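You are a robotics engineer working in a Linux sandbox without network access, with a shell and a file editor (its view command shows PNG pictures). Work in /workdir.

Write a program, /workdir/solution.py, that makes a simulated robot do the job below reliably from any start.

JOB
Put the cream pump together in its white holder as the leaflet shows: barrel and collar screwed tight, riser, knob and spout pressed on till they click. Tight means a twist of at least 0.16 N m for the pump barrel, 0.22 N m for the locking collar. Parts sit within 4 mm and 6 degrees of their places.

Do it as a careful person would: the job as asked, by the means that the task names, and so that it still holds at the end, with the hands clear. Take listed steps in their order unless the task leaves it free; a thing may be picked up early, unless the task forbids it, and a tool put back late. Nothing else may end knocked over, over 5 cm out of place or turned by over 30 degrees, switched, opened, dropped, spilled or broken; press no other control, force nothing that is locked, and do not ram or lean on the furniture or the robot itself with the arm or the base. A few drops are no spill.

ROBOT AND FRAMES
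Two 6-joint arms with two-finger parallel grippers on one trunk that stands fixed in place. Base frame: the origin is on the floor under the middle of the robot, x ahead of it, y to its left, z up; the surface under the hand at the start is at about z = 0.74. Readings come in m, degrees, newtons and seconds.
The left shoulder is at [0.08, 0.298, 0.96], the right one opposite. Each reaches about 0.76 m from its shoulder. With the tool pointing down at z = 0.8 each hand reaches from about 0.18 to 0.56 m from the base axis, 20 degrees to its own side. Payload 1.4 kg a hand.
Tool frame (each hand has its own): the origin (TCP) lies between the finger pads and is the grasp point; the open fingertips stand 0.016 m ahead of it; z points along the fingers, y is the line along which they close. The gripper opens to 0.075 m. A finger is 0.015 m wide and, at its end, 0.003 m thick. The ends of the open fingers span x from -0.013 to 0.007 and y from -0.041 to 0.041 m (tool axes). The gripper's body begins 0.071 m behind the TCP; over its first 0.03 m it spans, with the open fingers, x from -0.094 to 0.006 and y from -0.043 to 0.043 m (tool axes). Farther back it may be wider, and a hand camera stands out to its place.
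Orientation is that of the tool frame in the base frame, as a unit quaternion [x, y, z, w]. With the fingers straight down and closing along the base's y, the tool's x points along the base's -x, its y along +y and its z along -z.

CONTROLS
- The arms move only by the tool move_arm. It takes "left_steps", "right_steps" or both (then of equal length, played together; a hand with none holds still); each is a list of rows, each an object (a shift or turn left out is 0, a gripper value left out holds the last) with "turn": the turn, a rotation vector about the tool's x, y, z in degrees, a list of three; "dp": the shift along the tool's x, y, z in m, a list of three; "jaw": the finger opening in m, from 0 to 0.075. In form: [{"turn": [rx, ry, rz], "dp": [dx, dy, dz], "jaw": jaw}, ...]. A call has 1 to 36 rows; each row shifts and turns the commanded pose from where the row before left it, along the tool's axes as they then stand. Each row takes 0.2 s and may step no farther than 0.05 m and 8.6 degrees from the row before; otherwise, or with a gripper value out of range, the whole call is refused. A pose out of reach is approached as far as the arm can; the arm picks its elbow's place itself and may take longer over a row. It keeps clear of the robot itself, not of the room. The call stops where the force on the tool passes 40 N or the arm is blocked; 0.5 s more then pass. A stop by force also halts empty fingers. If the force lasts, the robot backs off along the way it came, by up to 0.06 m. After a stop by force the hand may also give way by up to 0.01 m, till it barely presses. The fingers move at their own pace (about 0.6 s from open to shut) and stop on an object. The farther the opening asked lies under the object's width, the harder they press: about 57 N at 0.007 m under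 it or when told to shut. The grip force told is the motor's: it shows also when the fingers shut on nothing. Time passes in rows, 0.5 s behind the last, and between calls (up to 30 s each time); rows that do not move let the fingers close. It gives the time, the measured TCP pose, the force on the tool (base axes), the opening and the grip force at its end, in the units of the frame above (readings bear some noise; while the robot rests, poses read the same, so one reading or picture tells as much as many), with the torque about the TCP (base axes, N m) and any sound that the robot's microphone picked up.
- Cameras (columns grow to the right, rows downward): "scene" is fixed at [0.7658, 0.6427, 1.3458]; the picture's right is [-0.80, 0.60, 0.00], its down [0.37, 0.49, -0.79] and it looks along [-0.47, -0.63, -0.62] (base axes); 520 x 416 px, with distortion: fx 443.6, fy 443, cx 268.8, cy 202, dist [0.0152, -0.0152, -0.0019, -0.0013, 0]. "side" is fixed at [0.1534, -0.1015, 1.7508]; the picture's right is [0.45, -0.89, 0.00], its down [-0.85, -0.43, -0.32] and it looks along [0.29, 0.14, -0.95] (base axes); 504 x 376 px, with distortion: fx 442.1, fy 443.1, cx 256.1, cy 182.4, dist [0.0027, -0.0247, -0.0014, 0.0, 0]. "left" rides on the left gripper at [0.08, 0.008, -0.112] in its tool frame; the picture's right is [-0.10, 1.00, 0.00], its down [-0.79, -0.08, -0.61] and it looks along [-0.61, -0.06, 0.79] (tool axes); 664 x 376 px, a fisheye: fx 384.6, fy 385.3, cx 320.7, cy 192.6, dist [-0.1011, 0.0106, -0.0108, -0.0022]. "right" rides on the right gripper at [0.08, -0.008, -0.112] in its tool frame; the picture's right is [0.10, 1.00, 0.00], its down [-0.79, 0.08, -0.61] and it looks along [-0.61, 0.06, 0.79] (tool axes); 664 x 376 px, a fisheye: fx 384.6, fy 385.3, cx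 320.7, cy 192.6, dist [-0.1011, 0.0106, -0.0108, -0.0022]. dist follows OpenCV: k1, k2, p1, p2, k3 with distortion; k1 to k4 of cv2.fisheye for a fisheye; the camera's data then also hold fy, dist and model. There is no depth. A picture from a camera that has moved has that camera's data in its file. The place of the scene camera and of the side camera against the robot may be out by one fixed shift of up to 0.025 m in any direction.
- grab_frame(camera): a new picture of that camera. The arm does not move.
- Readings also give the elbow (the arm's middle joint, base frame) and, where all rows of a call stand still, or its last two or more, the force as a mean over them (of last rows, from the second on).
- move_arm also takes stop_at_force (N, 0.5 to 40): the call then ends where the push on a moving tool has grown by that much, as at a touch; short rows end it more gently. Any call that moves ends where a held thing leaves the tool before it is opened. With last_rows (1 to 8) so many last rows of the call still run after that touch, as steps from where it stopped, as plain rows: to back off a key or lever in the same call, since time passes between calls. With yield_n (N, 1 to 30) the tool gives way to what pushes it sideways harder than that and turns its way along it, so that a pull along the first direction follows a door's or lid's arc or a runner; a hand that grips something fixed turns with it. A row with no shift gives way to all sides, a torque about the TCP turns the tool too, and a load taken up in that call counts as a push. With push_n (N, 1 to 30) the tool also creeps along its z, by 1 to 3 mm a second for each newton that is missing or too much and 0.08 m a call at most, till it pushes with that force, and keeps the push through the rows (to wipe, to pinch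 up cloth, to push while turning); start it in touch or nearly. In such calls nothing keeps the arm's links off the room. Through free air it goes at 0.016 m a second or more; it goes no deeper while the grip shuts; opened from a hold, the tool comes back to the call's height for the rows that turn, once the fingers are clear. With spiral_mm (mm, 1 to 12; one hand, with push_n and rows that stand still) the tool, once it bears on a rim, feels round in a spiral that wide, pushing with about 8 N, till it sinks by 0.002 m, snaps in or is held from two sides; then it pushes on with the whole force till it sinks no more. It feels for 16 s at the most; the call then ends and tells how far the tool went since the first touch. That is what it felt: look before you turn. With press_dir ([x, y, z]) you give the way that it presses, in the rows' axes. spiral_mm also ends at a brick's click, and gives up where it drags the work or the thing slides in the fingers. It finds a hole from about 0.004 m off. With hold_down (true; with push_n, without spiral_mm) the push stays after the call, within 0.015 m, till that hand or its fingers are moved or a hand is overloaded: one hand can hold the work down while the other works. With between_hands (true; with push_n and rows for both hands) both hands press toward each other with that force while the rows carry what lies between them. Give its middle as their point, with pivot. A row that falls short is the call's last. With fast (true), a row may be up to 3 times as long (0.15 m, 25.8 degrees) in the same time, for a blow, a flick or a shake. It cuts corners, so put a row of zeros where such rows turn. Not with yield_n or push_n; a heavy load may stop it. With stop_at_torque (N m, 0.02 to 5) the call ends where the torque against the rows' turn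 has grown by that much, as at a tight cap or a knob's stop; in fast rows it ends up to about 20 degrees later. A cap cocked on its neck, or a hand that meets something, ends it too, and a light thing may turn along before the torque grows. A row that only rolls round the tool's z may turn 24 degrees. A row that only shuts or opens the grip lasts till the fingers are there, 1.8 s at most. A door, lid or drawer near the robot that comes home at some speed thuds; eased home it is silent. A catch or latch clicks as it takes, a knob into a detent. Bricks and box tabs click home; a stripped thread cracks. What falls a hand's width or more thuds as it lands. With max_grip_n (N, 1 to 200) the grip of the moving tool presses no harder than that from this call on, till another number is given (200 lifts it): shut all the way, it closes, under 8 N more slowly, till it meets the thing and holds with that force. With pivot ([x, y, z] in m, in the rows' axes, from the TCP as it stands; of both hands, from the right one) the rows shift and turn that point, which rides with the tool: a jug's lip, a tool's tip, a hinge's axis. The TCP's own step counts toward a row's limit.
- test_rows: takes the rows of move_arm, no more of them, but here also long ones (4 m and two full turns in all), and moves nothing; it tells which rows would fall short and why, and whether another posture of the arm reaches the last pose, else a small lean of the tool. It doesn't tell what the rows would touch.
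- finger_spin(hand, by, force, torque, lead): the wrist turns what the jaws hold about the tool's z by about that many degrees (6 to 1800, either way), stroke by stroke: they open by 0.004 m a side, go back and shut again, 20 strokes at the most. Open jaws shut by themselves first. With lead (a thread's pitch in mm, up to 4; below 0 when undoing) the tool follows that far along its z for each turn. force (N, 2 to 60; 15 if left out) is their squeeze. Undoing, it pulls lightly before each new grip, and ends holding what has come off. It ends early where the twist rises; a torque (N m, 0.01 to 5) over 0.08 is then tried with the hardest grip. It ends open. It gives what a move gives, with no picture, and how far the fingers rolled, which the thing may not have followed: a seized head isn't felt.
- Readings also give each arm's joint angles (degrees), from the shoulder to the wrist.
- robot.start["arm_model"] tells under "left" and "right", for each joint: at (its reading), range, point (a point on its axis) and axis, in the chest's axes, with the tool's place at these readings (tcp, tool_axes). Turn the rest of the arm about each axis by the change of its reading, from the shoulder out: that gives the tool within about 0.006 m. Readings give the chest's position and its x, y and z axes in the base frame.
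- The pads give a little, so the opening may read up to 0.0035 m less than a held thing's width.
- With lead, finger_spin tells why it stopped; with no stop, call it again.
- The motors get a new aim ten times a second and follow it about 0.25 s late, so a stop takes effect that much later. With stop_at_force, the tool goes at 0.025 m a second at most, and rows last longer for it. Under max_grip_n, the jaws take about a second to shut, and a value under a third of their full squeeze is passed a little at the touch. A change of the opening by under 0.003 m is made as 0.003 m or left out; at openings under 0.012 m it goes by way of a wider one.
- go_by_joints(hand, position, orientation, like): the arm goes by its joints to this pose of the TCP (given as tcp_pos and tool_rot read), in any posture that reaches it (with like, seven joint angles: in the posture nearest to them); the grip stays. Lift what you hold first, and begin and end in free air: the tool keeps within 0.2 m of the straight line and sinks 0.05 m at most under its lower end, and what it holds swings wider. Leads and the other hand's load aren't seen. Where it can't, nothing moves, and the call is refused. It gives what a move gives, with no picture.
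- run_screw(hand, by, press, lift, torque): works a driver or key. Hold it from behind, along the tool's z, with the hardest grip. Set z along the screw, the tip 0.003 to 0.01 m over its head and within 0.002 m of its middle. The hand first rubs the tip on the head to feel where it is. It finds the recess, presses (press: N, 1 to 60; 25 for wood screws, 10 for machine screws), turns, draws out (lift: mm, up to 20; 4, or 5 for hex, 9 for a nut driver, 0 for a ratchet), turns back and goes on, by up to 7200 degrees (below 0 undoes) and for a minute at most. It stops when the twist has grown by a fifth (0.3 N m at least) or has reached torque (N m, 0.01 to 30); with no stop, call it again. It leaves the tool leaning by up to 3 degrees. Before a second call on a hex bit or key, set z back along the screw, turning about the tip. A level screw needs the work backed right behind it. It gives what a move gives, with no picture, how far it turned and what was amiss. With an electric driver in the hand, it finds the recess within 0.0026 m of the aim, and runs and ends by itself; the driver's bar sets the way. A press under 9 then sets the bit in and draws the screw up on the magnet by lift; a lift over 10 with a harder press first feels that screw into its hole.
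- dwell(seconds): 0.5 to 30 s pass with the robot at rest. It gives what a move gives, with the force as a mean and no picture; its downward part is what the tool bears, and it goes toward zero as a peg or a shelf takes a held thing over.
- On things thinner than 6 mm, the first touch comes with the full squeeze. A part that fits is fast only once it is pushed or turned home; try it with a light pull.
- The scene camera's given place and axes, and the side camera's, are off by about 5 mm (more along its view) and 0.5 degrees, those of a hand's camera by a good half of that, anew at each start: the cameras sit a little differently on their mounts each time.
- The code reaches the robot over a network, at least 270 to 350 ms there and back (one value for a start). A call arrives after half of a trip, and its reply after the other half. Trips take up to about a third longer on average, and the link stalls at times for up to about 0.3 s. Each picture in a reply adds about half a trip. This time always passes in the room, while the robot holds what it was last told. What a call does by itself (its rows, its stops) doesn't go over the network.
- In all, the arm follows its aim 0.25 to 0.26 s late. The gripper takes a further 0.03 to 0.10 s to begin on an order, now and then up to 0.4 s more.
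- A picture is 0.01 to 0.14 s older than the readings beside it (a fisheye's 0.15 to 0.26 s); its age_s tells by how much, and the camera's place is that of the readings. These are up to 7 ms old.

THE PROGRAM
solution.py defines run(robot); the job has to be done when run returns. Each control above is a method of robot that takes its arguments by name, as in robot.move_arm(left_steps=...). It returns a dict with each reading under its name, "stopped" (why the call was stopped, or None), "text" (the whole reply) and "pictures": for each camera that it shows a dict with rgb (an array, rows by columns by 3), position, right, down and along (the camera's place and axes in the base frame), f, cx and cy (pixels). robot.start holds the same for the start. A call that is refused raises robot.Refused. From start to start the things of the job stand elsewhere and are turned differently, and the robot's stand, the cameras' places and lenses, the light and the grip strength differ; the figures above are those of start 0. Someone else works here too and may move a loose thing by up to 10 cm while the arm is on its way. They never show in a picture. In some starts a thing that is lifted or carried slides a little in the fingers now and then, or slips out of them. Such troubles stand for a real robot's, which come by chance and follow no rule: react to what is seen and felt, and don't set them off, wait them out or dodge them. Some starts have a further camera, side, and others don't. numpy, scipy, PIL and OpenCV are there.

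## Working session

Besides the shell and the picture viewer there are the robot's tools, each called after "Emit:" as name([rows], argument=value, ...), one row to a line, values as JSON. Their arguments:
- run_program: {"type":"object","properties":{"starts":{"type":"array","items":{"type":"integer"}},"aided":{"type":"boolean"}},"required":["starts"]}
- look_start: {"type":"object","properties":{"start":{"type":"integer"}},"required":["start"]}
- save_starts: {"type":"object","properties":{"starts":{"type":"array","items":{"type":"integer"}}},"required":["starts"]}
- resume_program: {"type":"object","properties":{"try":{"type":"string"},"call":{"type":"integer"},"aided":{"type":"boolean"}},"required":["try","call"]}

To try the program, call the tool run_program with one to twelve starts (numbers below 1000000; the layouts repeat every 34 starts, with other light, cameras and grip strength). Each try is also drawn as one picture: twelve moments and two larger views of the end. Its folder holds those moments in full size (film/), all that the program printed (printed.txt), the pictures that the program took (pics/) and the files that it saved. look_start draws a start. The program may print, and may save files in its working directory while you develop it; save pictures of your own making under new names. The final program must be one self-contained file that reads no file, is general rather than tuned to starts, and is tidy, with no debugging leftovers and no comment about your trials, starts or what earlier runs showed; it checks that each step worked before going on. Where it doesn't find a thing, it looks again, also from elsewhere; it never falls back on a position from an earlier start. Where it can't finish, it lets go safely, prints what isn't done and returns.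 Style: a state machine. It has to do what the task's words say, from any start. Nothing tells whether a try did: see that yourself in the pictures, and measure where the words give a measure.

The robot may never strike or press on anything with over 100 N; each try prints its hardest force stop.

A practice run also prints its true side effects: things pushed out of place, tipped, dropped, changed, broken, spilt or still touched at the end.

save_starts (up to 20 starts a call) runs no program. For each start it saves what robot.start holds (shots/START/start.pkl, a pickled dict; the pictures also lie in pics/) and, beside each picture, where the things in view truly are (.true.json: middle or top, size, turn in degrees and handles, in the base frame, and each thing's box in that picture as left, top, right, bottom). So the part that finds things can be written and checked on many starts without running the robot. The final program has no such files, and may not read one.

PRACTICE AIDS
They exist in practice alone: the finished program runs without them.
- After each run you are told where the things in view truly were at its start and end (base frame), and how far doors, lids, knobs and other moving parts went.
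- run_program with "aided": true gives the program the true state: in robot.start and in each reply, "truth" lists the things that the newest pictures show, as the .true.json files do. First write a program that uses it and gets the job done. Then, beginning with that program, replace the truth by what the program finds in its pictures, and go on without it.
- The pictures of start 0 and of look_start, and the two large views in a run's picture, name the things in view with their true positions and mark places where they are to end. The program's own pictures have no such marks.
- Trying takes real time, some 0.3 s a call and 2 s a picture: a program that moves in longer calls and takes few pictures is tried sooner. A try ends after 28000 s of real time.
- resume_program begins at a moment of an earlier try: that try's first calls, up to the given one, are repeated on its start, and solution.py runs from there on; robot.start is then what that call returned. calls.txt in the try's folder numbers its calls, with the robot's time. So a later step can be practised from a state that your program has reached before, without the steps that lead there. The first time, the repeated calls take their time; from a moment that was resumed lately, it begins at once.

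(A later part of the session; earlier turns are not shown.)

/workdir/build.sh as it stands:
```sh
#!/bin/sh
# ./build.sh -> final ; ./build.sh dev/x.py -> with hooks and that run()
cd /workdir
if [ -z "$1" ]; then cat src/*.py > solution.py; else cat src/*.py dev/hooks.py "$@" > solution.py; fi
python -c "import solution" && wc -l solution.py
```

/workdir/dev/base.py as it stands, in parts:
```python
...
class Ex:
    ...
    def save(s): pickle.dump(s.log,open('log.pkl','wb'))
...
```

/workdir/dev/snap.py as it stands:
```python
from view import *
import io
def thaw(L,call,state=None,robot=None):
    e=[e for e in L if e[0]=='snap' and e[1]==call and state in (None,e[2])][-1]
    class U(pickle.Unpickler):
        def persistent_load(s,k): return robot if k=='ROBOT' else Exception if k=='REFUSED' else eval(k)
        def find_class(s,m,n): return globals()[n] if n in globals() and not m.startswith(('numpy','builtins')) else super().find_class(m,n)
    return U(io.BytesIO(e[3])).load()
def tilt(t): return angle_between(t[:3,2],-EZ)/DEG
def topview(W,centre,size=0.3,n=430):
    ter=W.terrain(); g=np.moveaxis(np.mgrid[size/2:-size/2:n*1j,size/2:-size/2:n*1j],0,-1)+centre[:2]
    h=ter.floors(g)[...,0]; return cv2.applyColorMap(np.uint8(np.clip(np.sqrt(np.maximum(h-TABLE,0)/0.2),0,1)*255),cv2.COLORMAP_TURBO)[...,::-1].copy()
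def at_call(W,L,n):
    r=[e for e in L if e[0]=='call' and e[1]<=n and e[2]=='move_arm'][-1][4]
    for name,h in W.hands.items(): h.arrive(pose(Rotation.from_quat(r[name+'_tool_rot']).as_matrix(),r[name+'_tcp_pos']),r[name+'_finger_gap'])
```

```bash
cd /workdir && ./build.sh dev/log.py && cd dev && timeout 560 python mock.py 032_start34 2>&1 | tail -15
```

```text
2643 solution.py
The body is in place.
The first ball is in place.
The second ball is in place.
The barrel is in place.
The riser is in place.
The spring is in place.
The plunger is in place.
The cover is in place.
The collar is in place.
The knob is in place.
The spout is in place.
The pump is together.
032_start34 467 34s 
```

Emit:
run_program(starts=[97,95,99,87,90,92,93,94,83,84,85,86])

```text
start 97: the program ran to its end; ended at 864 s after 339 calls; force stops 0; side effects: none; picture: runs/037_start97/film.png
truly, at the start (base frame, m): valve body middle [0.437, 0.408, 0.767], turned -119.0 degrees; valve ball middle [0.628, 0.19, 0.747], turned -168.0 degrees; valve ball middle [0.524, 0.245, 0.755], turned 34.0 degrees; return spring middle [0.417, 0.215, 0.775], turned 10.0 degrees; pump plunger middle [0.382, 0.269, 0.785], turned 33.0 degrees; cover plate middle [0.533, -0.193, 0.754], turned 20.0 degrees; pump barrel middle [0.367, 0.129, 0.764], turned -161.0 degrees; riser tube middle [0.527, -0.286, 0.808], turned -94.0 degrees; locking collar middle [0.365, -0.364, 0.757], turned -54.0 degrees; pump knob middle [0.621, -0.072, 0.752], turned -82.0 degrees; pump spout middle [0.522, -0.361, 0.779], turned -94.0 degrees; green plug middle [0.35, 0.558, 0.747], turned -90.0 degrees; red plug middle [0.434, 0.558, 0.747], turned -90.0 degrees; blue plug middle [0.392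, 0.628, 0.747], turned -90.0 degrees; drying board middle [0.477, -0.282, 0.76], turned -94.0 degrees; yellow plug middle [0.476, 0.628, 0.747], turned -90.0 degrees
truly, at the end (base frame, m): valve body middle [0.538, 0.001, 0.768], turned -90.0 degrees; valve ball middle [0.628, 0.19, 0.747], turned -168.0 degrees; valve ball middle [0.521, 0.252, 0.755], turned 42.0 degrees; return spring middle [0.418, 0.215, 0.775], turned 10.0 degrees; pump plunger middle [0.383, 0.27, 0.785], turned 33.0 degrees; cover plate middle [0.533, -0.193, 0.754], turned 20.0 degrees; pump barrel middle [0.368, 0.129, 0.764], turned -162.0 degrees; riser tube middle [0.527, -0.286, 0.808], turned -94.0 degrees; locking collar middle [0.365, -0.364, 0.757], turned -54.0 degrees; pump knob middle [0.621, -0.072, 0.752], turned -82.0 degrees; pump spout middle [0.522, -0.361, 0.779], turned -94.0 degrees; green plug middle [0.35, 0.558, 0.747], turned -90.0 degrees; red plug middle [0.434, 0.558, 0.747], turned -90.0 degrees; drying board middle [0.477, -0.282, 0.76], turned -94.0 degrees; yellow plug middle [0.476, 0.628, 0.747], turned -90.0 degrees; drying board middle [0.463, 0.254, 0.752], turned -109.0 degrees
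54 Setback: the body slipped out of the fingers.
174 The body is in place.
187 Setback: the first ball slipped out of the fingers.
236 Setback: the first ball slipped out of the fingers.
287 Setback: the first ball slipped out of the fingers.
338 Setback: the first ball slipped out of the fingers.
339 Not done: first ball, second ball, barrel, riser, spring, plunger, cover, collar, knob, spout

start 95: the program ran to its end; ended at 1463 s after 816 calls; force stops 0; side effects: none; picture: runs/037_start95/film.png
truly, at the start (base frame, m): valve body middle [0.285, -0.009, 0.76], turned -91.0 degrees; valve ball middle [0.516, 0.053, 0.747], turned -99.0 degrees; valve ball middle [0.407, 0.342, 0.747], turned -21.0 degrees; return spring middle [0.261, 0.119, 0.775], turned 138.0 degrees; pump plunger middle [0.419, 0.032, 0.761], turned 180.0 degrees; cover plate middle [0.315, -0.477, 0.751], turned -68.0 degrees; pump barrel middle [0.507, -0.069, 0.76], turned 85.0 degrees; riser tube middle [0.44, -0.306, 0.808], turned -89.0 degrees; locking collar middle [0.204, -0.004, 0.75], turned 159.0 degrees; pump knob middle [0.261, -0.137, 0.752], turned 40.0 degrees; pump spout middle [0.442, -0.381, 0.779], turned -89.0 degrees; drying board middle [0.348, 0.195, 0.752], turned -90.0 degrees; drying board middle [0.39, -0.307, 0.76], turned -89.0 degrees; leaflet middle [0.679, -0.094, 0.873], turned -84.0 degrees
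truly, at the end (base frame, m): valve body middle [0.388, -0.049, 0.768], turned -90.0 degrees; valve ball middle [0.388, -0.02, 0.769], turned 64.0 degrees; valve ball middle [0.389, -0.084, 0.763], turned -139.0 degrees; return spring middle [0.387, -0.019, 0.805], turned 116.0 degrees; pump plunger middle [0.388, -0.02, 0.87], turned -155.0 degrees; cover plate middle [0.388, -0.049, 0.849], turned -91.0 degrees; pump barrel middle [0.388, -0.02, 0.819], turned 60.0 degrees; riser tube middle [0.388, -0.084, 0.835], turned -48.0 degrees; locking collar middle [0.204, -0.004, 0.75], turned 159.0 degrees; pump knob middle [0.261, -0.137, 0.752], turned 40.0 degrees; pump spout middle [0.442, -0.381, 0.779], turned -89.0 degrees; red plug middle [0.284, 0.508, 0.747], turned -90.0 degrees; green plug middle [0.2, 0.508, 0.747], turned -90.0 degrees; blue plug middle [0.242, 0.578, 0.747], turned -90.0 degrees; yellow plug middle [0.326, 0.578, 0.747], turned -90.0 degrees; drying board middle [0.39, -0.307, 0.76], turned -89.0 degrees
109 The body is in place.
133 The first ball is in place.
163 The second ball is in place.
414 The barrel is in place.
469 The riser is in place.
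518 The spring is in place.
561 The plunger is in place.
691 The cover is in place.
697 Setback: the collar has gone.
740 Setback: the collar has gone.
779 Setback: no way to bring the collar.
816 Setback: no way to bring the collar.
816 Not done: collar, knob, spout

start 99: the program ran to its end; ended at 1369 s after 799 calls; force stops 0; side effects: none; picture: runs/037_start99/film.png
truly, at the start (base frame, m): valve body middle [0.255, 0.203, 0.767], turned -18.0 degrees; valve ball middle [0.313, 0.028, 0.747], turned 143.0 degrees; valve ball middle [0.364, -0.054, 0.764], turned -32.0 degrees; return spring middle [0.491, -0.022, 0.767], turned -60.0 degrees; pump plunger middle [0.524, -0.142, 0.777], turned -86.0 degrees; cover plate middle [0.241, -0.167, 0.751], turned 18.0 degrees; pump barrel middle [0.254, 0.354, 0.76], turned 13.0 degrees; riser tube middle [0.374, -0.272, 0.808], turned -82.0 degrees; locking collar middle [0.269, -0.283, 0.758], turned 128.0 degrees; pump knob middle [0.421, -0.267, 0.76], turned 175.0 degrees; pump spout middle [0.385, -0.347, 0.779], turned -82.0 degrees; drying board middle [0.324, -0.279, 0.76], turned -82.0 degrees; drying board middle [0.367, 0.187, 0.752], turned -87.0 degrees; leaflet middle [0.706, -0.025, 0.873], turned -96.0 degrees
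truly, at the end (base frame, m): valve body middle [0.388, -0.049, 0.768], turned -91.0 degrees; valve ball middle [0.389, -0.02, 0.769], turned -74.0 degrees; valve ball middle [0.387, -0.085, 0.763], turned -27.0 degrees; return spring middle [0.388, -0.019, 0.805], turned -70.0 degrees; pump plunger middle [0.389, -0.02, 0.87], turned -62.0 degrees; cover plate middle [0.387, -0.051, 0.851], turned -92.0 degrees; pump barrel middle [0.388, -0.02, 0.819], turned 165.0 degrees; riser tube middle [0.388, -0.084, 0.835], turned -73.0 degrees; locking collar middle [0.388, -0.02, 0.867], turned -118.0 degrees; pump knob middle [0.389, -0.02, 0.91], turned 172.0 degrees; pump spout middle [0.363, -0.084, 0.897], turned -90.0 degrees; red plug middle [0.284, 0.508, 0.747], turned -90.0 degrees; green plug middle [0.2, 0.508, 0.747], turned -90.0 degrees; blue plug middle [0.242, 0.578, 0.747], turned -90.0 degrees; yellow plug middle [0.326, 0.578, 0.747], turned -90.0 degrees; drying board middle [0.324, -0.279, 0.76], turned -82.0 degrees
109 The body is in place.
145 The first ball is in place.
176 The second ball is in place.
325 The barrel is in place.
372 The riser is in place.
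416 The spring is in place.
460 The plunger is in place.
547 The cover is in place.
694 The collar is in place.
746 The knob is in place.
797 The spout is in place.
799 The pump is together.

start 87: the program ran to its end; ended at 1701 s after 1010 calls; force stops 0; side effects: none; picture: runs/037_start87/film.png
truly, at the start (base frame, m): valve body middle [0.337, 0.347, 0.767], turned 8.0 degrees; valve ball middle [0.56, 0.136, 0.747], turned 46.0 degrees; valve ball middle [0.451, 0.092, 0.747], turned -3.0 degrees; return spring middle [0.498, 0.414, 0.767], turned -136.0 degrees; pump plunger middle [0.633, 0.276, 0.777], turned 2.0 degrees; cover plate middle [0.605, 0.003, 0.746], turned 93.0 degrees; pump barrel middle [0.351, 0.242, 0.768], turned 52.0 degrees; riser tube middle [0.494, -0.236, 0.808], turned -91.0 degrees; locking collar middle [0.594, -0.228, 0.75], turned 158.0 degrees; pump knob middle [0.29, -0.33, 0.752], turned -69.0 degrees; pump spout middle [0.494, -0.311, 0.779], turned -91.0 degrees; drying board middle [0.448, 0.245, 0.752], turned -90.0 degrees; drying board middle [0.444, -0.235, 0.76], turned -91.0 degrees; yellow price ticket middle [0.45, -0.729, 0.77], turned -90.0 degrees; green plug middle [0.3, 0.558, 0.747], turned -90.0 degrees; red plug middle [0.384, 0.558, 0.747], turned -90.0 degrees
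truly, at the end (base frame, m): valve body middle [0.489, 0.002, 0.768], turned -90.0 degrees; return spring middle [0.489, 0.032, 0.805], turned 175.0 degrees; pump plunger middle [0.489, 0.031, 0.87], turned -20.0 degrees; cover plate middle [0.489, 0.0, 0.851], turned -90.0 degrees; pump barrel middle [0.488, 0.031, 0.819], turned 167.0 degrees; riser tube middle [0.489, -0.033, 0.835], turned -51.0 degrees; locking collar middle [0.488, 0.031, 0.867], turned -164.0 degrees; pump knob middle [0.489, 0.031, 0.91], turned -103.0 degrees; pump spout middle [0.464, -0.033, 0.897], turned -90.0 degrees; green plug middle [0.3, 0.558, 0.747], turned -90.0 degrees; red plug middle [0.384, 0.558, 0.747], turned -90.0 degrees; blue plug middle [0.342, 0.628, 0.747], turned -90.0 degrees; yellow plug middle [0.426, 0.628, 0.747], turned -90.0 degrees; yellow price ticket middle [0.45, -0.729, 0.77], turned -90.0 degrees; drying board middle [0.448, 0.248, 0.752], turned -89.0 degrees; drying board middle [0.444, -0.235, 0.76], turned -91.0 degrees
129 The body is in place.
174 The first ball is in place.
177 Setback: no room to grip the second ball.
251 The second ball is in place.
383 The barrel is in place.
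434 The riser is in place.
476 The spring is in place.
526 The plunger is in place.
591 The cover is in place.
754 The collar is in place.
815 The knob is in place.
1008 The spout is in place.
1010 The pump is together.

start 90: the program ran to its end; ended at 1405 s after 837 calls; force stops 0; side effects: none; picture: runs/037_start90/film.png
truly, at the start (base frame, m): valve body middle [0.622, 0.433, 0.76], turned -37.0 degrees; valve ball middle [0.451, 0.302, 0.755], turned 5.0 degrees; valve ball middle [0.544, 0.338, 0.755], turned 125.0 degrees; return spring middle [0.312, 0.105, 0.767], turned 136.0 degrees; pump plunger middle [0.364, 0.359, 0.785], turned -28.0 degrees; cover plate middle [0.368, -0.002, 0.746], turned 44.0 degrees; pump barrel middle [0.626, 0.047, 0.761], turned -28.0 degrees; riser tube middle [0.498, -0.2, 0.808], turned -90.0 degrees; locking collar middle [0.385, 0.118, 0.75], turned -30.0 degrees; pump knob middle [0.65, -0.336, 0.752], turned -17.0 degrees; pump spout middle [0.499, -0.275, 0.779], turned -90.0 degrees; green plug middle [0.3, 0.608, 0.747], turned -90.0 degrees; red plug middle [0.384, 0.608, 0.747], turned -90.0 degrees; blue plug middle [0.342, 0.678, 0.747], turned -90.0 degrees; drying board middle [0.448, -0.2, 0.76], turned -90.0 degrees; yellow plug middle [0.426, 0.678, 0.747], turned -90.0 degrees
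truly, at the end (base frame, m): valve body middle [0.489, 0.052, 0.768], turned -90.0 degrees; valve ball middle [0.489, 0.081, 0.769], turned -65.0 degrees; valve ball middle [0.488, 0.017, 0.763], turned 67.0 degrees; return spring middle [0.488, 0.081, 0.805], turned -153.0 degrees; pump plunger middle [0.489, 0.081, 0.87], turned -2.0 degrees; cover plate middle [0.489, 0.05, 0.851], turned -88.0 degrees; pump barrel middle [0.489, 0.081, 0.819], turned 98.0 degrees; riser tube middle [0.489, 0.017, 0.835], turned -75.0 degrees; locking collar middle [0.489, 0.081, 0.867], turned 11.0 degrees; pump knob middle [0.489, 0.081, 0.91], turned 28.0 degrees; pump spout middle [0.464, 0.016, 0.897], turned -88.0 degrees; green plug middle [0.3, 0.608, 0.747], turned -90.0 degrees; red plug middle [0.384, 0.608, 0.747], turned -90.0 degrees; blue plug middle [0.342, 0.678, 0.747], turned -90.0 degrees; drying board middle [0.448, 0.295, 0.752], turned -90.0 degrees; yellow price ticket middle [0.45, -0.679, 0.77], turned -90.0 degrees
77 The body is in place.
106 The first ball is in place.
139 The second ball is in place.
318 The barrel is in place.
373 The riser is in place.
415 The spring is in place.
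463 The plunger is in place.
547 The cover is in place.
714 The collar is in place.
781 The knob is in place.
835 The spout is in place.
837 The pump is together.

start 92: the program ran to its end; ended at 1669 s after 948 calls; force stops 0; side effects: none; picture: runs/037_start92/film.png
truly, at the start (base frame, m): valve body middle [0.317, 0.395, 0.766], turned 112.0 degrees; valve ball middle [0.367, 0.197, 0.755], turned 85.0 degrees; valve ball middle [0.296, 0.282, 0.755], turned -93.0 degrees; return spring middle [0.508, 0.393, 0.752], turned -46.0 degrees; pump plunger middle [0.408, 0.084, 0.76], turned -20.0 degrees; cover plate middle [0.301, -0.417, 0.746], turned -27.0 degrees; pump barrel middle [0.431, 0.217, 0.768], turned 63.0 degrees; riser tube middle [0.338, -0.216, 0.808], turned -93.0 degrees; locking collar middle [0.236, 0.014, 0.75], turned -30.0 degrees; pump knob middle [0.45, -0.157, 0.752], turned -61.0 degrees; pump spout middle [0.334, -0.291, 0.779], turned -93.0 degrees; drying board middle [0.288, -0.214, 0.76], turned -93.0 degrees; drying board middle [0.378, 0.251, 0.752], turned -92.0 degrees; leaflet middle [0.642, 0.131, 0.873], turned -96.0 degrees; red plug middle [0.284, 0.558, 0.747], turned -90.0 degrees; green plug middle [0.2, 0.558, 0.747], turned -90.0 degrees
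truly, at the end (base frame, m): valve body middle [0.389, 0.002, 0.768], turned -90.0 degrees; return spring middle [0.389, 0.032, 0.805], turned -165.0 degrees; pump plunger middle [0.389, 0.03, 0.87], turned -73.0 degrees; cover plate middle [0.389, 0.0, 0.851], turned -92.0 degrees; pump barrel middle [0.389, 0.031, 0.819], turned 118.0 degrees; riser tube middle [0.389, -0.033, 0.835], turned -61.0 degrees; locking collar middle [0.389, 0.031, 0.867], turned -3.0 degrees; pump knob middle [0.389, 0.03, 0.91], turned 7.0 degrees; pump spout middle [0.364, -0.034, 0.897], turned -89.0 degrees; green plug middle [0.2, 0.558, 0.747], turned -90.0 degrees; red plug middle [0.284, 0.558, 0.747], turned -90.0 degrees; blue plug middle [0.242, 0.628, 0.747], turned -90.0 degrees; yellow plug middle [0.326, 0.628, 0.747], turned -90.0 degrees; yellow price ticket middle [0.35, -0.729, 0.77], turned -90.0 degrees; drying board middle [0.287, -0.214, 0.76], turned -93.0 degrees; drying board middle [0.378, 0.251, 0.752], turned -92.0 degrees
48 Setback: the plunger is not where it was.
139 The body is in place.
163 The first ball is in place.
208 The second ball is in place.
380 The barrel is in place.
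435 The riser is in place.
482 The spring is in place.
532 The plunger is in place.
614 The cover is in place.
834 The collar is in place.
901 The knob is in place.
945 The spout is in place.
948 The pump is together.

start 93: the program ran to its end; ended at 1531 s after 677 calls; force stops 0; side effects: none; picture: runs/037_start93/film.png
truly, at the start (base frame, m): valve body middle [0.347, 0.403, 0.76], turned -87.0 degrees; valve ball middle [0.442, 0.075, 0.755], turned 1.0 degrees; valve ball middle [0.446, 0.167, 0.755], turned 117.0 degrees; return spring middle [0.545, -0.036, 0.767], turned 177.0 degrees; pump plunger middle [0.216, 0.105, 0.777], turned -93.0 degrees; cover plate middle [0.243, -0.057, 0.746], turned 105.0 degrees; pump barrel middle [0.51, 0.266, 0.76], turned 158.0 degrees; riser tube middle [0.489, -0.303, 0.808], turned -97.0 degrees; locking collar middle [0.242, -0.295, 0.75], turned 45.0 degrees; pump knob middle [0.393, -0.239, 0.76], turned 135.0 degrees; pump spout middle [0.481, -0.378, 0.779], turned -97.0 degrees; drying board middle [0.348, 0.195, 0.752], turned -90.0 degrees; drying board middle [0.439, -0.298, 0.76], turned -97.0 degrees; red plug middle [0.284, 0.508, 0.747], turned -90.0 degrees; green plug middle [0.2, 0.508, 0.747], turned -90.0 degrees; leaflet middle [0.686, 0.008, 0.873], turned -91.0 degrees
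truly, at the end (base frame, m): valve body middle [0.388, -0.049, 0.768], turned -90.0 degrees; return spring middle [0.388, -0.019, 0.805], turned 160.0 degrees; pump plunger middle [0.216, 0.105, 0.777], turned -93.0 degrees; cover plate middle [0.243, -0.057, 0.746], turned 105.0 degrees; pump barrel middle [0.388, -0.02, 0.819], turned -157.0 degrees; riser tube middle [0.388, -0.084, 0.835], turned -74.0 degrees; locking collar middle [0.242, -0.295, 0.75], turned 45.0 degrees; pump knob middle [0.393, -0.239, 0.76], turned 135.0 degrees; pump spout middle [0.481, -0.378, 0.779], turned -97.0 degrees; green plug middle [0.2, 0.508, 0.747], turned -90.0 degrees; red plug middle [0.284, 0.508, 0.747], turned -90.0 degrees; blue plug middle [0.242, 0.578, 0.747], turned -90.0 degrees; yellow plug middle [0.326, 0.578, 0.747], turned -90.0 degrees; drying board middle [0.439, -0.298, 0.76], turned -97.0 degrees; drying board middle [0.348, 0.195, 0.752], turned -90.0 degrees; yellow price ticket middle [0.35, -0.779, 0.77], turned -90.0 degrees
120 The body is in place.
144 The first ball is in place.
150 Setback: the second ball is not on its seat.
220 The second ball is in place.
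375 The barrel is in place.
418 The riser is in place.
464 The spring is in place.
470 Setback: the plunger has gone.
512 Setback: the plunger has gone.
594 Setback: the plunger is not on its seat.
676 Setback: the plunger is not on its seat.
677 Not done: plunger, cover, collar, knob, spout

start 94: the program ran to its end; ended at 1469 s after 910 calls; force stops 0; side effects: none; picture: runs/037_start94/film.png
truly, at the start (base frame, m): valve body middle [0.671, 0.296, 0.76], turned 84.0 degrees; valve ball middle [0.392, 0.056, 0.747], turned -75.0 degrees; valve ball middle [0.589, 0.254, 0.747], turned -36.0 degrees; return spring middle [0.344, 0.09, 0.767], turned 176.0 degrees; pump plunger middle [0.341, 0.283, 0.785], turned -107.0 degrees; cover plate middle [0.549, -0.212, 0.751], turned 34.0 degrees; pump barrel middle [0.343, 0.005, 0.76], turned 0.0 degrees; riser tube middle [0.454, -0.231, 0.808], turned -68.0 degrees; locking collar middle [0.414, -0.048, 0.75], turned 59.0 degrees; pump knob middle [0.638, -0.344, 0.752], turned 2.0 degrees; pump spout middle [0.483, -0.3, 0.779], turned -68.0 degrees; drying board middle [0.427, 0.26, 0.752], turned -97.0 degrees; drying board middle [0.408, -0.249, 0.76], turned -68.0 degrees; green plug middle [0.3, 0.558, 0.747], turned -90.0 degrees; red plug middle [0.384, 0.558, 0.747], turned -90.0 degrees
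truly, at the end (base frame, m): valve body middle [0.489, 0.002, 0.768], turned -90.0 degrees; valve ball middle [0.488, 0.031, 0.769], turned -137.0 degrees; valve ball middle [0.488, -0.033, 0.763], turned -67.0 degrees; return spring middle [0.488, 0.032, 0.805], turned -139.0 degrees; pump plunger middle [0.489, 0.031, 0.87], turned -67.0 degrees; cover plate middle [0.488, 0.0, 0.851], turned -89.0 degrees; pump barrel middle [0.489, 0.031, 0.819], turned 136.0 degrees; riser tube middle [0.489, -0.033, 0.835], turned -24.0 degrees; locking collar middle [0.489, 0.031, 0.867], turned 4.0 degrees; pump knob middle [0.489, 0.031, 0.91], turned 21.0 degrees; pump spout middle [0.464, -0.034, 0.897], turned -89.0 degrees; green plug middle [0.3, 0.558, 0.747], turned -90.0 degrees; red plug middle [0.384, 0.558, 0.747], turned -90.0 degrees; blue plug middle [0.342, 0.628, 0.747], turned -90.0 degrees; drying board middle [0.407, -0.249, 0.76], turned -68.0 degrees; drying board middle [0.426, 0.26, 0.752], turned -97.0 degrees
110 The body is in place.
144 The first ball is in place.
171 The second ball is in place.
364 The barrel is in place.
414 The riser is in place.
481 The spring is in place.
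521 The plunger is in place.
597 The cover is in place.
770 The collar is in place.
841 The knob is in place.
908 The spout is in place.
910 The pump is together.

start 83: the program ran to its end; ended at 1270 s after 743 calls; force stops 0; side effects: none; picture: runs/037_start83/film.png
truly, at the start (base frame, m): valve body middle [0.252, 0.116, 0.76], turned 100.0 degrees; valve ball middle [0.5, 0.324, 0.747], turned 167.0 degrees; valve ball middle [0.418, 0.119, 0.755], turned -30.0 degrees; return spring middle [0.254, -0.021, 0.767], turned -141.0 degrees; pump plunger middle [0.526, 0.042, 0.777], turned -19.0 degrees; cover plate middle [0.272, -0.183, 0.751], turned -56.0 degrees; pump barrel middle [0.547, 0.242, 0.76], turned 103.0 degrees; riser tube middle [0.448, -0.3, 0.808], turned -90.0 degrees; locking collar middle [0.551, -0.229, 0.75], turned 104.0 degrees; pump knob middle [0.302, -0.336, 0.76], turned 88.0 degrees; pump spout middle [0.449, -0.375, 0.779], turned -90.0 degrees; drying board middle [0.398, 0.195, 0.752], turned -90.0 degrees; drying board middle [0.398, -0.3, 0.76], turned -90.0 degrees; yellow price ticket middle [0.4, -0.779, 0.77], turned -90.0 degrees; leaflet middle [0.729, 0.038, 0.873], turned -98.0 degrees
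truly, at the end (base frame, m): valve body middle [0.439, -0.048, 0.768], turned -90.0 degrees; valve ball middle [0.439, -0.083, 0.763], turned -107.0 degrees; valve ball middle [0.439, -0.019, 0.769], turned 147.0 degrees; return spring middle [0.439, -0.018, 0.805], turned 142.0 degrees; pump plunger middle [0.439, -0.019, 0.87], turned -27.0 degrees; cover plate middle [0.439, -0.051, 0.851], turned -89.0 degrees; pump barrel middle [0.439, -0.019, 0.819], turned 165.0 degrees; riser tube middle [0.439, -0.083, 0.835], turned -71.0 degrees; locking collar middle [0.439, -0.019, 0.867], turned 122.0 degrees; pump knob middle [0.439, -0.019, 0.91], turned 54.0 degrees; pump spout middle [0.414, -0.083, 0.897], turned -90.0 degrees; green plug middle [0.25, 0.508, 0.747], turned -90.0 degrees; red plug middle [0.334, 0.508, 0.747], turned -90.0 degrees; blue plug middle [0.292, 0.578, 0.747], turned -90.0 degrees; yellow plug middle [0.376, 0.578, 0.747], turned -90.0 degrees; drying board middle [0.398, -0.3, 0.76], turned -90.0 degrees
83 The body is in place.
111 The first ball is in place.
138 The second ball is in place.
287 The barrel is in place.
330 The riser is in place.
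385 The spring is in place.
429 The plunger is in place.
476 The cover is in place.
617 The collar is in place.
674 The knob is in place.
741 The spout is in place.
743 The pump is together.

start 84: the program ran to its end; ended at 1337 s after 816 calls; force stops 0; side effects: none; picture: runs/037_start84/film.png
truly, at the start (base frame, m): valve body middle [0.262, 0.119, 0.768], turned 180.0 degrees; valve ball middle [0.242, -0.067, 0.747], turned -30.0 degrees; valve ball middle [0.479, 0.302, 0.747], turned -88.0 degrees; return spring middle [0.329, -0.197, 0.767], turned -90.0 degrees; pump plunger middle [0.306, -0.044, 0.777], turned 97.0 degrees; cover plate middle [0.41, -0.323, 0.754], turned 78.0 degrees; pump barrel middle [0.245, -0.185, 0.76], turned -131.0 degrees; riser tube middle [0.473, -0.38, 0.808], turned -102.0 degrees; locking collar middle [0.454, -0.144, 0.754], turned -156.0 degrees; pump knob middle [0.26, -0.341, 0.752], turned 45.0 degrees; pump spout middle [0.457, -0.454, 0.779], turned -102.0 degrees; drying board middle [0.334, 0.135, 0.752], turned -87.0 degrees; drying board middle [0.424, -0.369, 0.76], turned -102.0 degrees; leaflet middle [0.683, -0.108, 0.873], turned -90.0 degrees; red plug middle [0.284, 0.458, 0.747], turned -90.0 degrees; green plug middle [0.2, 0.458, 0.747], turned -90.0 degrees
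truly, at the end (base frame, m): valve body middle [0.388, -0.099, 0.768], turned -90.0 degrees; valve ball middle [0.388, -0.133, 0.763], turned -127.0 degrees; return spring middle [0.387, -0.07, 0.805], turned -37.0 degrees; pump plunger middle [0.389, -0.069, 0.87], turned 57.0 degrees; cover plate middle [0.388, -0.1, 0.851], turned -91.0 degrees; pump barrel middle [0.388, -0.07, 0.819], turned -98.0 degrees; riser tube middle [0.388, -0.134, 0.835], turned -61.0 degrees; locking collar middle [0.388, -0.07, 0.867], turned 89.0 degrees; pump knob middle [0.389, -0.069, 0.91], turned -16.0 degrees; pump spout middle [0.364, -0.133, 0.897], turned -91.0 degrees; red plug middle [0.284, 0.458, 0.747], turned -90.0 degrees; blue plug middle [0.242, 0.528, 0.747], turned -90.0 degrees; yellow plug middle [0.326, 0.528, 0.747], turned -90.0 degrees; drying board middle [0.424, -0.369, 0.76], turned -102.0 degrees; yellow price ticket middle [0.35, -0.829, 0.77], turned -90.0 degrees; drying board middle [0.334, 0.135, 0.752], turned -87.0 degrees
78 The body is in place.
110 The first ball is in place.
138 The second ball is in place.
321 The barrel is in place.
368 The riser is in place.
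410 The spring is in place.
456 The plunger is in place.
521 The cover is in place.
697 The collar is in place.
754 The knob is in place.
814 The spout is in place.
816 The pump is together.

start 85: the program ran to its end; ended at 1277 s after 766 calls; force stops 0; side effects: none; picture: runs/037_start85/film.png
truly, at the start (base frame, m): valve body middle [0.603, 0.257, 0.76], turned 129.0 degrees; valve ball middle [0.299, 0.068, 0.747], turned -159.0 degrees; valve ball middle [0.632, 0.009, 0.747], turned -29.0 degrees; return spring middle [0.337, 0.413, 0.767], turned -3.0 degrees; pump plunger middle [0.552, -0.097, 0.777], turned -84.0 degrees; cover plate middle [0.497, -0.412, 0.751], turned -15.0 degrees; pump barrel middle [0.353, -0.077, 0.76], turned -170.0 degrees; riser tube middle [0.448, -0.25, 0.808], turned -90.0 degrees; locking collar middle [0.576, -0.211, 0.75], turned -81.0 degrees; pump knob middle [0.257, -0.258, 0.752], turned -120.0 degrees; pump spout middle [0.449, -0.325, 0.779], turned -90.0 degrees; drying board middle [0.398, -0.25, 0.76], turned -90.0 degrees; drying board middle [0.398, 0.245, 0.752], turned -90.0 degrees; leaflet middle [0.734, -0.091, 0.873], turned -91.0 degrees
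truly, at the end (base frame, m): valve body middle [0.438, 0.002, 0.768], turned -90.0 degrees; valve ball middle [0.438, 0.03, 0.769], turned -35.0 degrees; valve ball middle [0.439, -0.034, 0.763], turned -20.0 degrees; return spring middle [0.439, 0.031, 0.805], turned 12.0 degrees; pump plunger middle [0.439, 0.031, 0.87], turned -62.0 degrees; cover plate middle [0.439, 0.0, 0.851], turned -89.0 degrees; pump barrel middle [0.438, 0.031, 0.819], turned 149.0 degrees; riser tube middle [0.438, -0.033, 0.835], turned -71.0 degrees; locking collar middle [0.438, 0.031, 0.867], turned -61.0 degrees; pump knob middle [0.439, 0.031, 0.91], turned -167.0 degrees; pump spout middle [0.414, -0.034, 0.897], turned -89.0 degrees; green plug middle [0.25, 0.558, 0.747], turned -90.0 degrees; red plug middle [0.334, 0.558, 0.747], turned -90.0 degrees; blue plug middle [0.292, 0.628, 0.747], turned -90.0 degrees; yellow plug middle [0.376, 0.628, 0.747], turned -90.0 degrees; yellow price ticket middle [0.4, -0.729, 0.77], turned -90.0 degrees
98 The body is in place.
147 The first ball is in place.
181 The second ball is in place.
326 The barrel is in place.
367 The riser is in place.
404 The spring is in place.
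448 The plunger is in place.
514 The cover is in place.
669 The collar is in place.
724 The knob is in place.
764 The spout is in place.
766 The pump is together.

start 86: the program ran to its end; ended at 1456 s after 815 calls; force stops 0; side effects: none; picture: runs/037_start86/film.png
truly, at the start (base frame, m): valve body middle [0.416, 0.374, 0.767], turned -15.0 degrees; valve ball middle [0.281, 0.341, 0.747], turned 70.0 degrees; valve ball middle [0.476, 0.137, 0.755], turned 61.0 degrees; return spring middle [0.269, 0.29, 0.752], turned -101.0 degrees; pump plunger middle [0.322, 0.083, 0.777], turned -27.0 degrees; cover plate middle [0.287, -0.046, 0.746], turned -117.0 degrees; pump barrel middle [0.562, 0.144, 0.76], turned 120.0 degrees; riser tube middle [0.448, -0.25, 0.808], turned -90.0 degrees; locking collar middle [0.604, -0.342, 0.75], turned 168.0 degrees; pump knob middle [0.367, -0.27, 0.76], turned -125.0 degrees; pump spout middle [0.449, -0.325, 0.779], turned -90.0 degrees; drying board middle [0.398, -0.25, 0.76], turned -90.0 degrees; drying board middle [0.398, 0.245, 0.752], turned -90.0 degrees; leaflet middle [0.735, 0.026, 0.873], turned -91.0 degrees
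truly, at the end (base frame, m): valve body middle [0.439, 0.002, 0.768], turned -90.0 degrees; return spring middle [0.438, 0.031, 0.805], turned 47.0 degrees; pump plunger middle [0.439, 0.031, 0.87], turned 29.0 degrees; cover plate middle [0.439, 0.0, 0.851], turned -89.0 degrees; pump barrel middle [0.439, 0.031, 0.819], turned 111.0 degrees; riser tube middle [0.439, -0.033, 0.835], turned -75.0 degrees; locking collar middle [0.439, 0.031, 0.867], turned -155.0 degrees; pump knob middle [0.439, 0.031, 0.91], turned -157.0 degrees; pump spout middle [0.414, -0.034, 0.897], turned -89.0 degrees; green plug middle [0.25, 0.558, 0.747], turned -90.0 degrees; red plug middle [0.334, 0.558, 0.747], turned -90.0 degrees; blue plug middle [0.292, 0.628, 0.747], turned -90.0 degrees; yellow plug middle [0.376, 0.628, 0.747], turned -90.0 degrees; drying board middle [0.398, -0.25, 0.76], turned -90.0 degrees; yellow price ticket middle [0.4, -0.729, 0.77], turned -90.0 degrees; drying board middle [0.398, 0.245, 0.752], turned -90.0 degrees
75 The body is in place.
106 The first ball is in place.
155 The second ball is in place.
308 The barrel is in place.
354 The riser is in place.
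422 The spring is in place.
458 The plunger is in place.
495 The cover is in place.
500 Setback: the collar is not where it was.
701 The collar is in place.
760 The knob is in place.
812 The spout is in place.
815 The pump is together.
```

```bash
cd /workdir/dev; awk '$1>=691 && $1<=745' ../runs/037_start95/notes.txt | grep -v "^[0-9]*      [a-z]* *[a-z]* \[" | cut -c1-170 | head -30;  awk '$1>=464 && $1<=600' ../runs/037_start93/notes.txt | grep -v "^[0-9]*      [a-z]* *[a-z]* \[" | cut -c1-170 | head -50
```

```text
691     look l body 0.68/19 cover 0.67/57 [ 2.7  9.8 -0.3 -1.7  0.4 95.3]
691   < measure True [ 2.7  9.8 -0.3 -1.7  0.4  0.3] strain [-0.   0.4 -0.3] F [-0.  0. -2.] gap 66.7
691 == advance cover t=1095 cpu=106 mem=342
691 PRINT The cover is in place.
691 == plan collar t=1095 cpu=106 mem=342
691   plan collar [205.  -4. 750.] t1 y-65 | right cost 5.4 at [ 0.  0. 12.] tilt 10>10 ('to', array([270., -44., 740.]), np.float64(1.0))
691 == fetch collar t=1095 cpu=108 mem=342
694     look r collar 0.64/41 collar [204.  -4. 750.] t1 y-65
697     look r collar 0.21/73 collar [204.  -4. 750.] t1 y-65
697 PRINT Setback: the collar has gone.
697 == recover collar t=1116 cpu=109 mem=342
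697 == survey collar t=1116 cpu=109 mem=342
735 == plan collar t=1221 cpu=118 mem=344
735   plan collar [205.  -5. 749.] t0 y65 | right cost 5.5 at [ 0.  0. 12.] tilt 10>10 ('to', array([270., -44., 740.]), np.float64(1.0))
735 == fetch collar t=1221 cpu=119 mem=380
737     look r collar 0.47/62 collar [204.  -5. 749.] t0 y65
740     look r collar 0.23/74 collar [204.  -5. 749.] t0 y65
740 PRINT Setback: the collar has gone.
740 == recover collar t=1240 cpu=120 mem=380
740 == survey collar t=1240 cpu=120 mem=380
464     look r barrel 0.65/110 barrel [388. -20. 817.] t0 y-90
464   < measure True [ 0. -0.  0. -0. -0. -0.] strain [ 0.5 -0.5  1.1] F [-1.  0.  2.] gap 74.9
464 == advance spring t=921 cpu=120 mem=383
464 PRINT The spring is in place.
464 == plan plunger t=921 cpu=120 mem=383
464   plan plunger [216. 106. 778.] t1 y-94 | right cost 1.5 at [ 0.  0. 53.] tilt 11>10 seat
464 == fetch plunger t=921 cpu=122 mem=383
467     look r plunger 0.47/71 plunger [215. 105. 778.] t1 y-94
470     look r plunger 0.13/94 plunger [215. 105. 778.] t1 y-94
470 PRINT Setback: the plunger has gone.
470 == recover plunger t=935 cpu=122 mem=383
470 == survey plunger t=935 cpu=123 mem=383
507 == plan plunger t=1037 cpu=134 mem=383
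507   plan plunger [216. 105. 777.] t0 y-53 | right cost 1.5 at [ 0.  0. 53.] tilt 10>10 seat
507 == fetch plunger t=1037 cpu=136 mem=383
509     look r plunger 0.51/68 plunger [215. 105. 777.] t1 y-53
512     look r plunger 0.08/95 plunger [215. 105. 777.] t1 y-53
512 PRINT Setback: the plunger has gone.
512 == recover plunger t=1057 cpu=136 mem=383
512 == survey plunger t=1057 cpu=137 mem=383
550      plunger UNKNOWN
588      plunger UNKNOWN
588 == plan plunger t=1266 cpu=155 mem=383
588   plan plunger [218. 104. 778.] t0 y0 | right cost 1.5 at [ 0.  0. 53.] tilt 10>10 seat
588 == check plunger t=1266 cpu=155 mem=383
589   < watch right True
590     look r barrel 0.58/79 plunger 0.14/45 [ 0.   0.   0.  -0.   0.  64.8]
591   < watch right True
592     look r barrel 0.66/83 plunger 0.19/41 [ 0.   0.   0.  -0.   0.  64.8]
593   < watch right True
594     look r barrel 0.62/78 plunger 0.19/44 [ 0.   0.   0.  -0.   0.  64.8]
594   < measure False [0. 0. 0. 0. 0. 0.] strain [ 0.3 -0.1  1.1] F [-0. -1.  2.] gap 74.6
594 PRINT Setback: the plunger is not on its seat.
594 == recover plunger t=1292 cpu=158 mem=383
594 == survey plunger t=1292 cpu=158 mem=383
```

```bash
cd /workdir/dev && python view.py 037_start95 694,697 - && cp ../tmp/a.png ../tmp/b.png && python view.py 037_start93 467,470 - && python -c "
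from PIL import Image; import numpy as np
a=np.array(Image.open('../tmp/a.png'));b=np.array(Image.open('../tmp/b.png')); Image.fromarray(np.vstack([b,a])).save('../tmp/a.png')"
```

```text
(no output)
```

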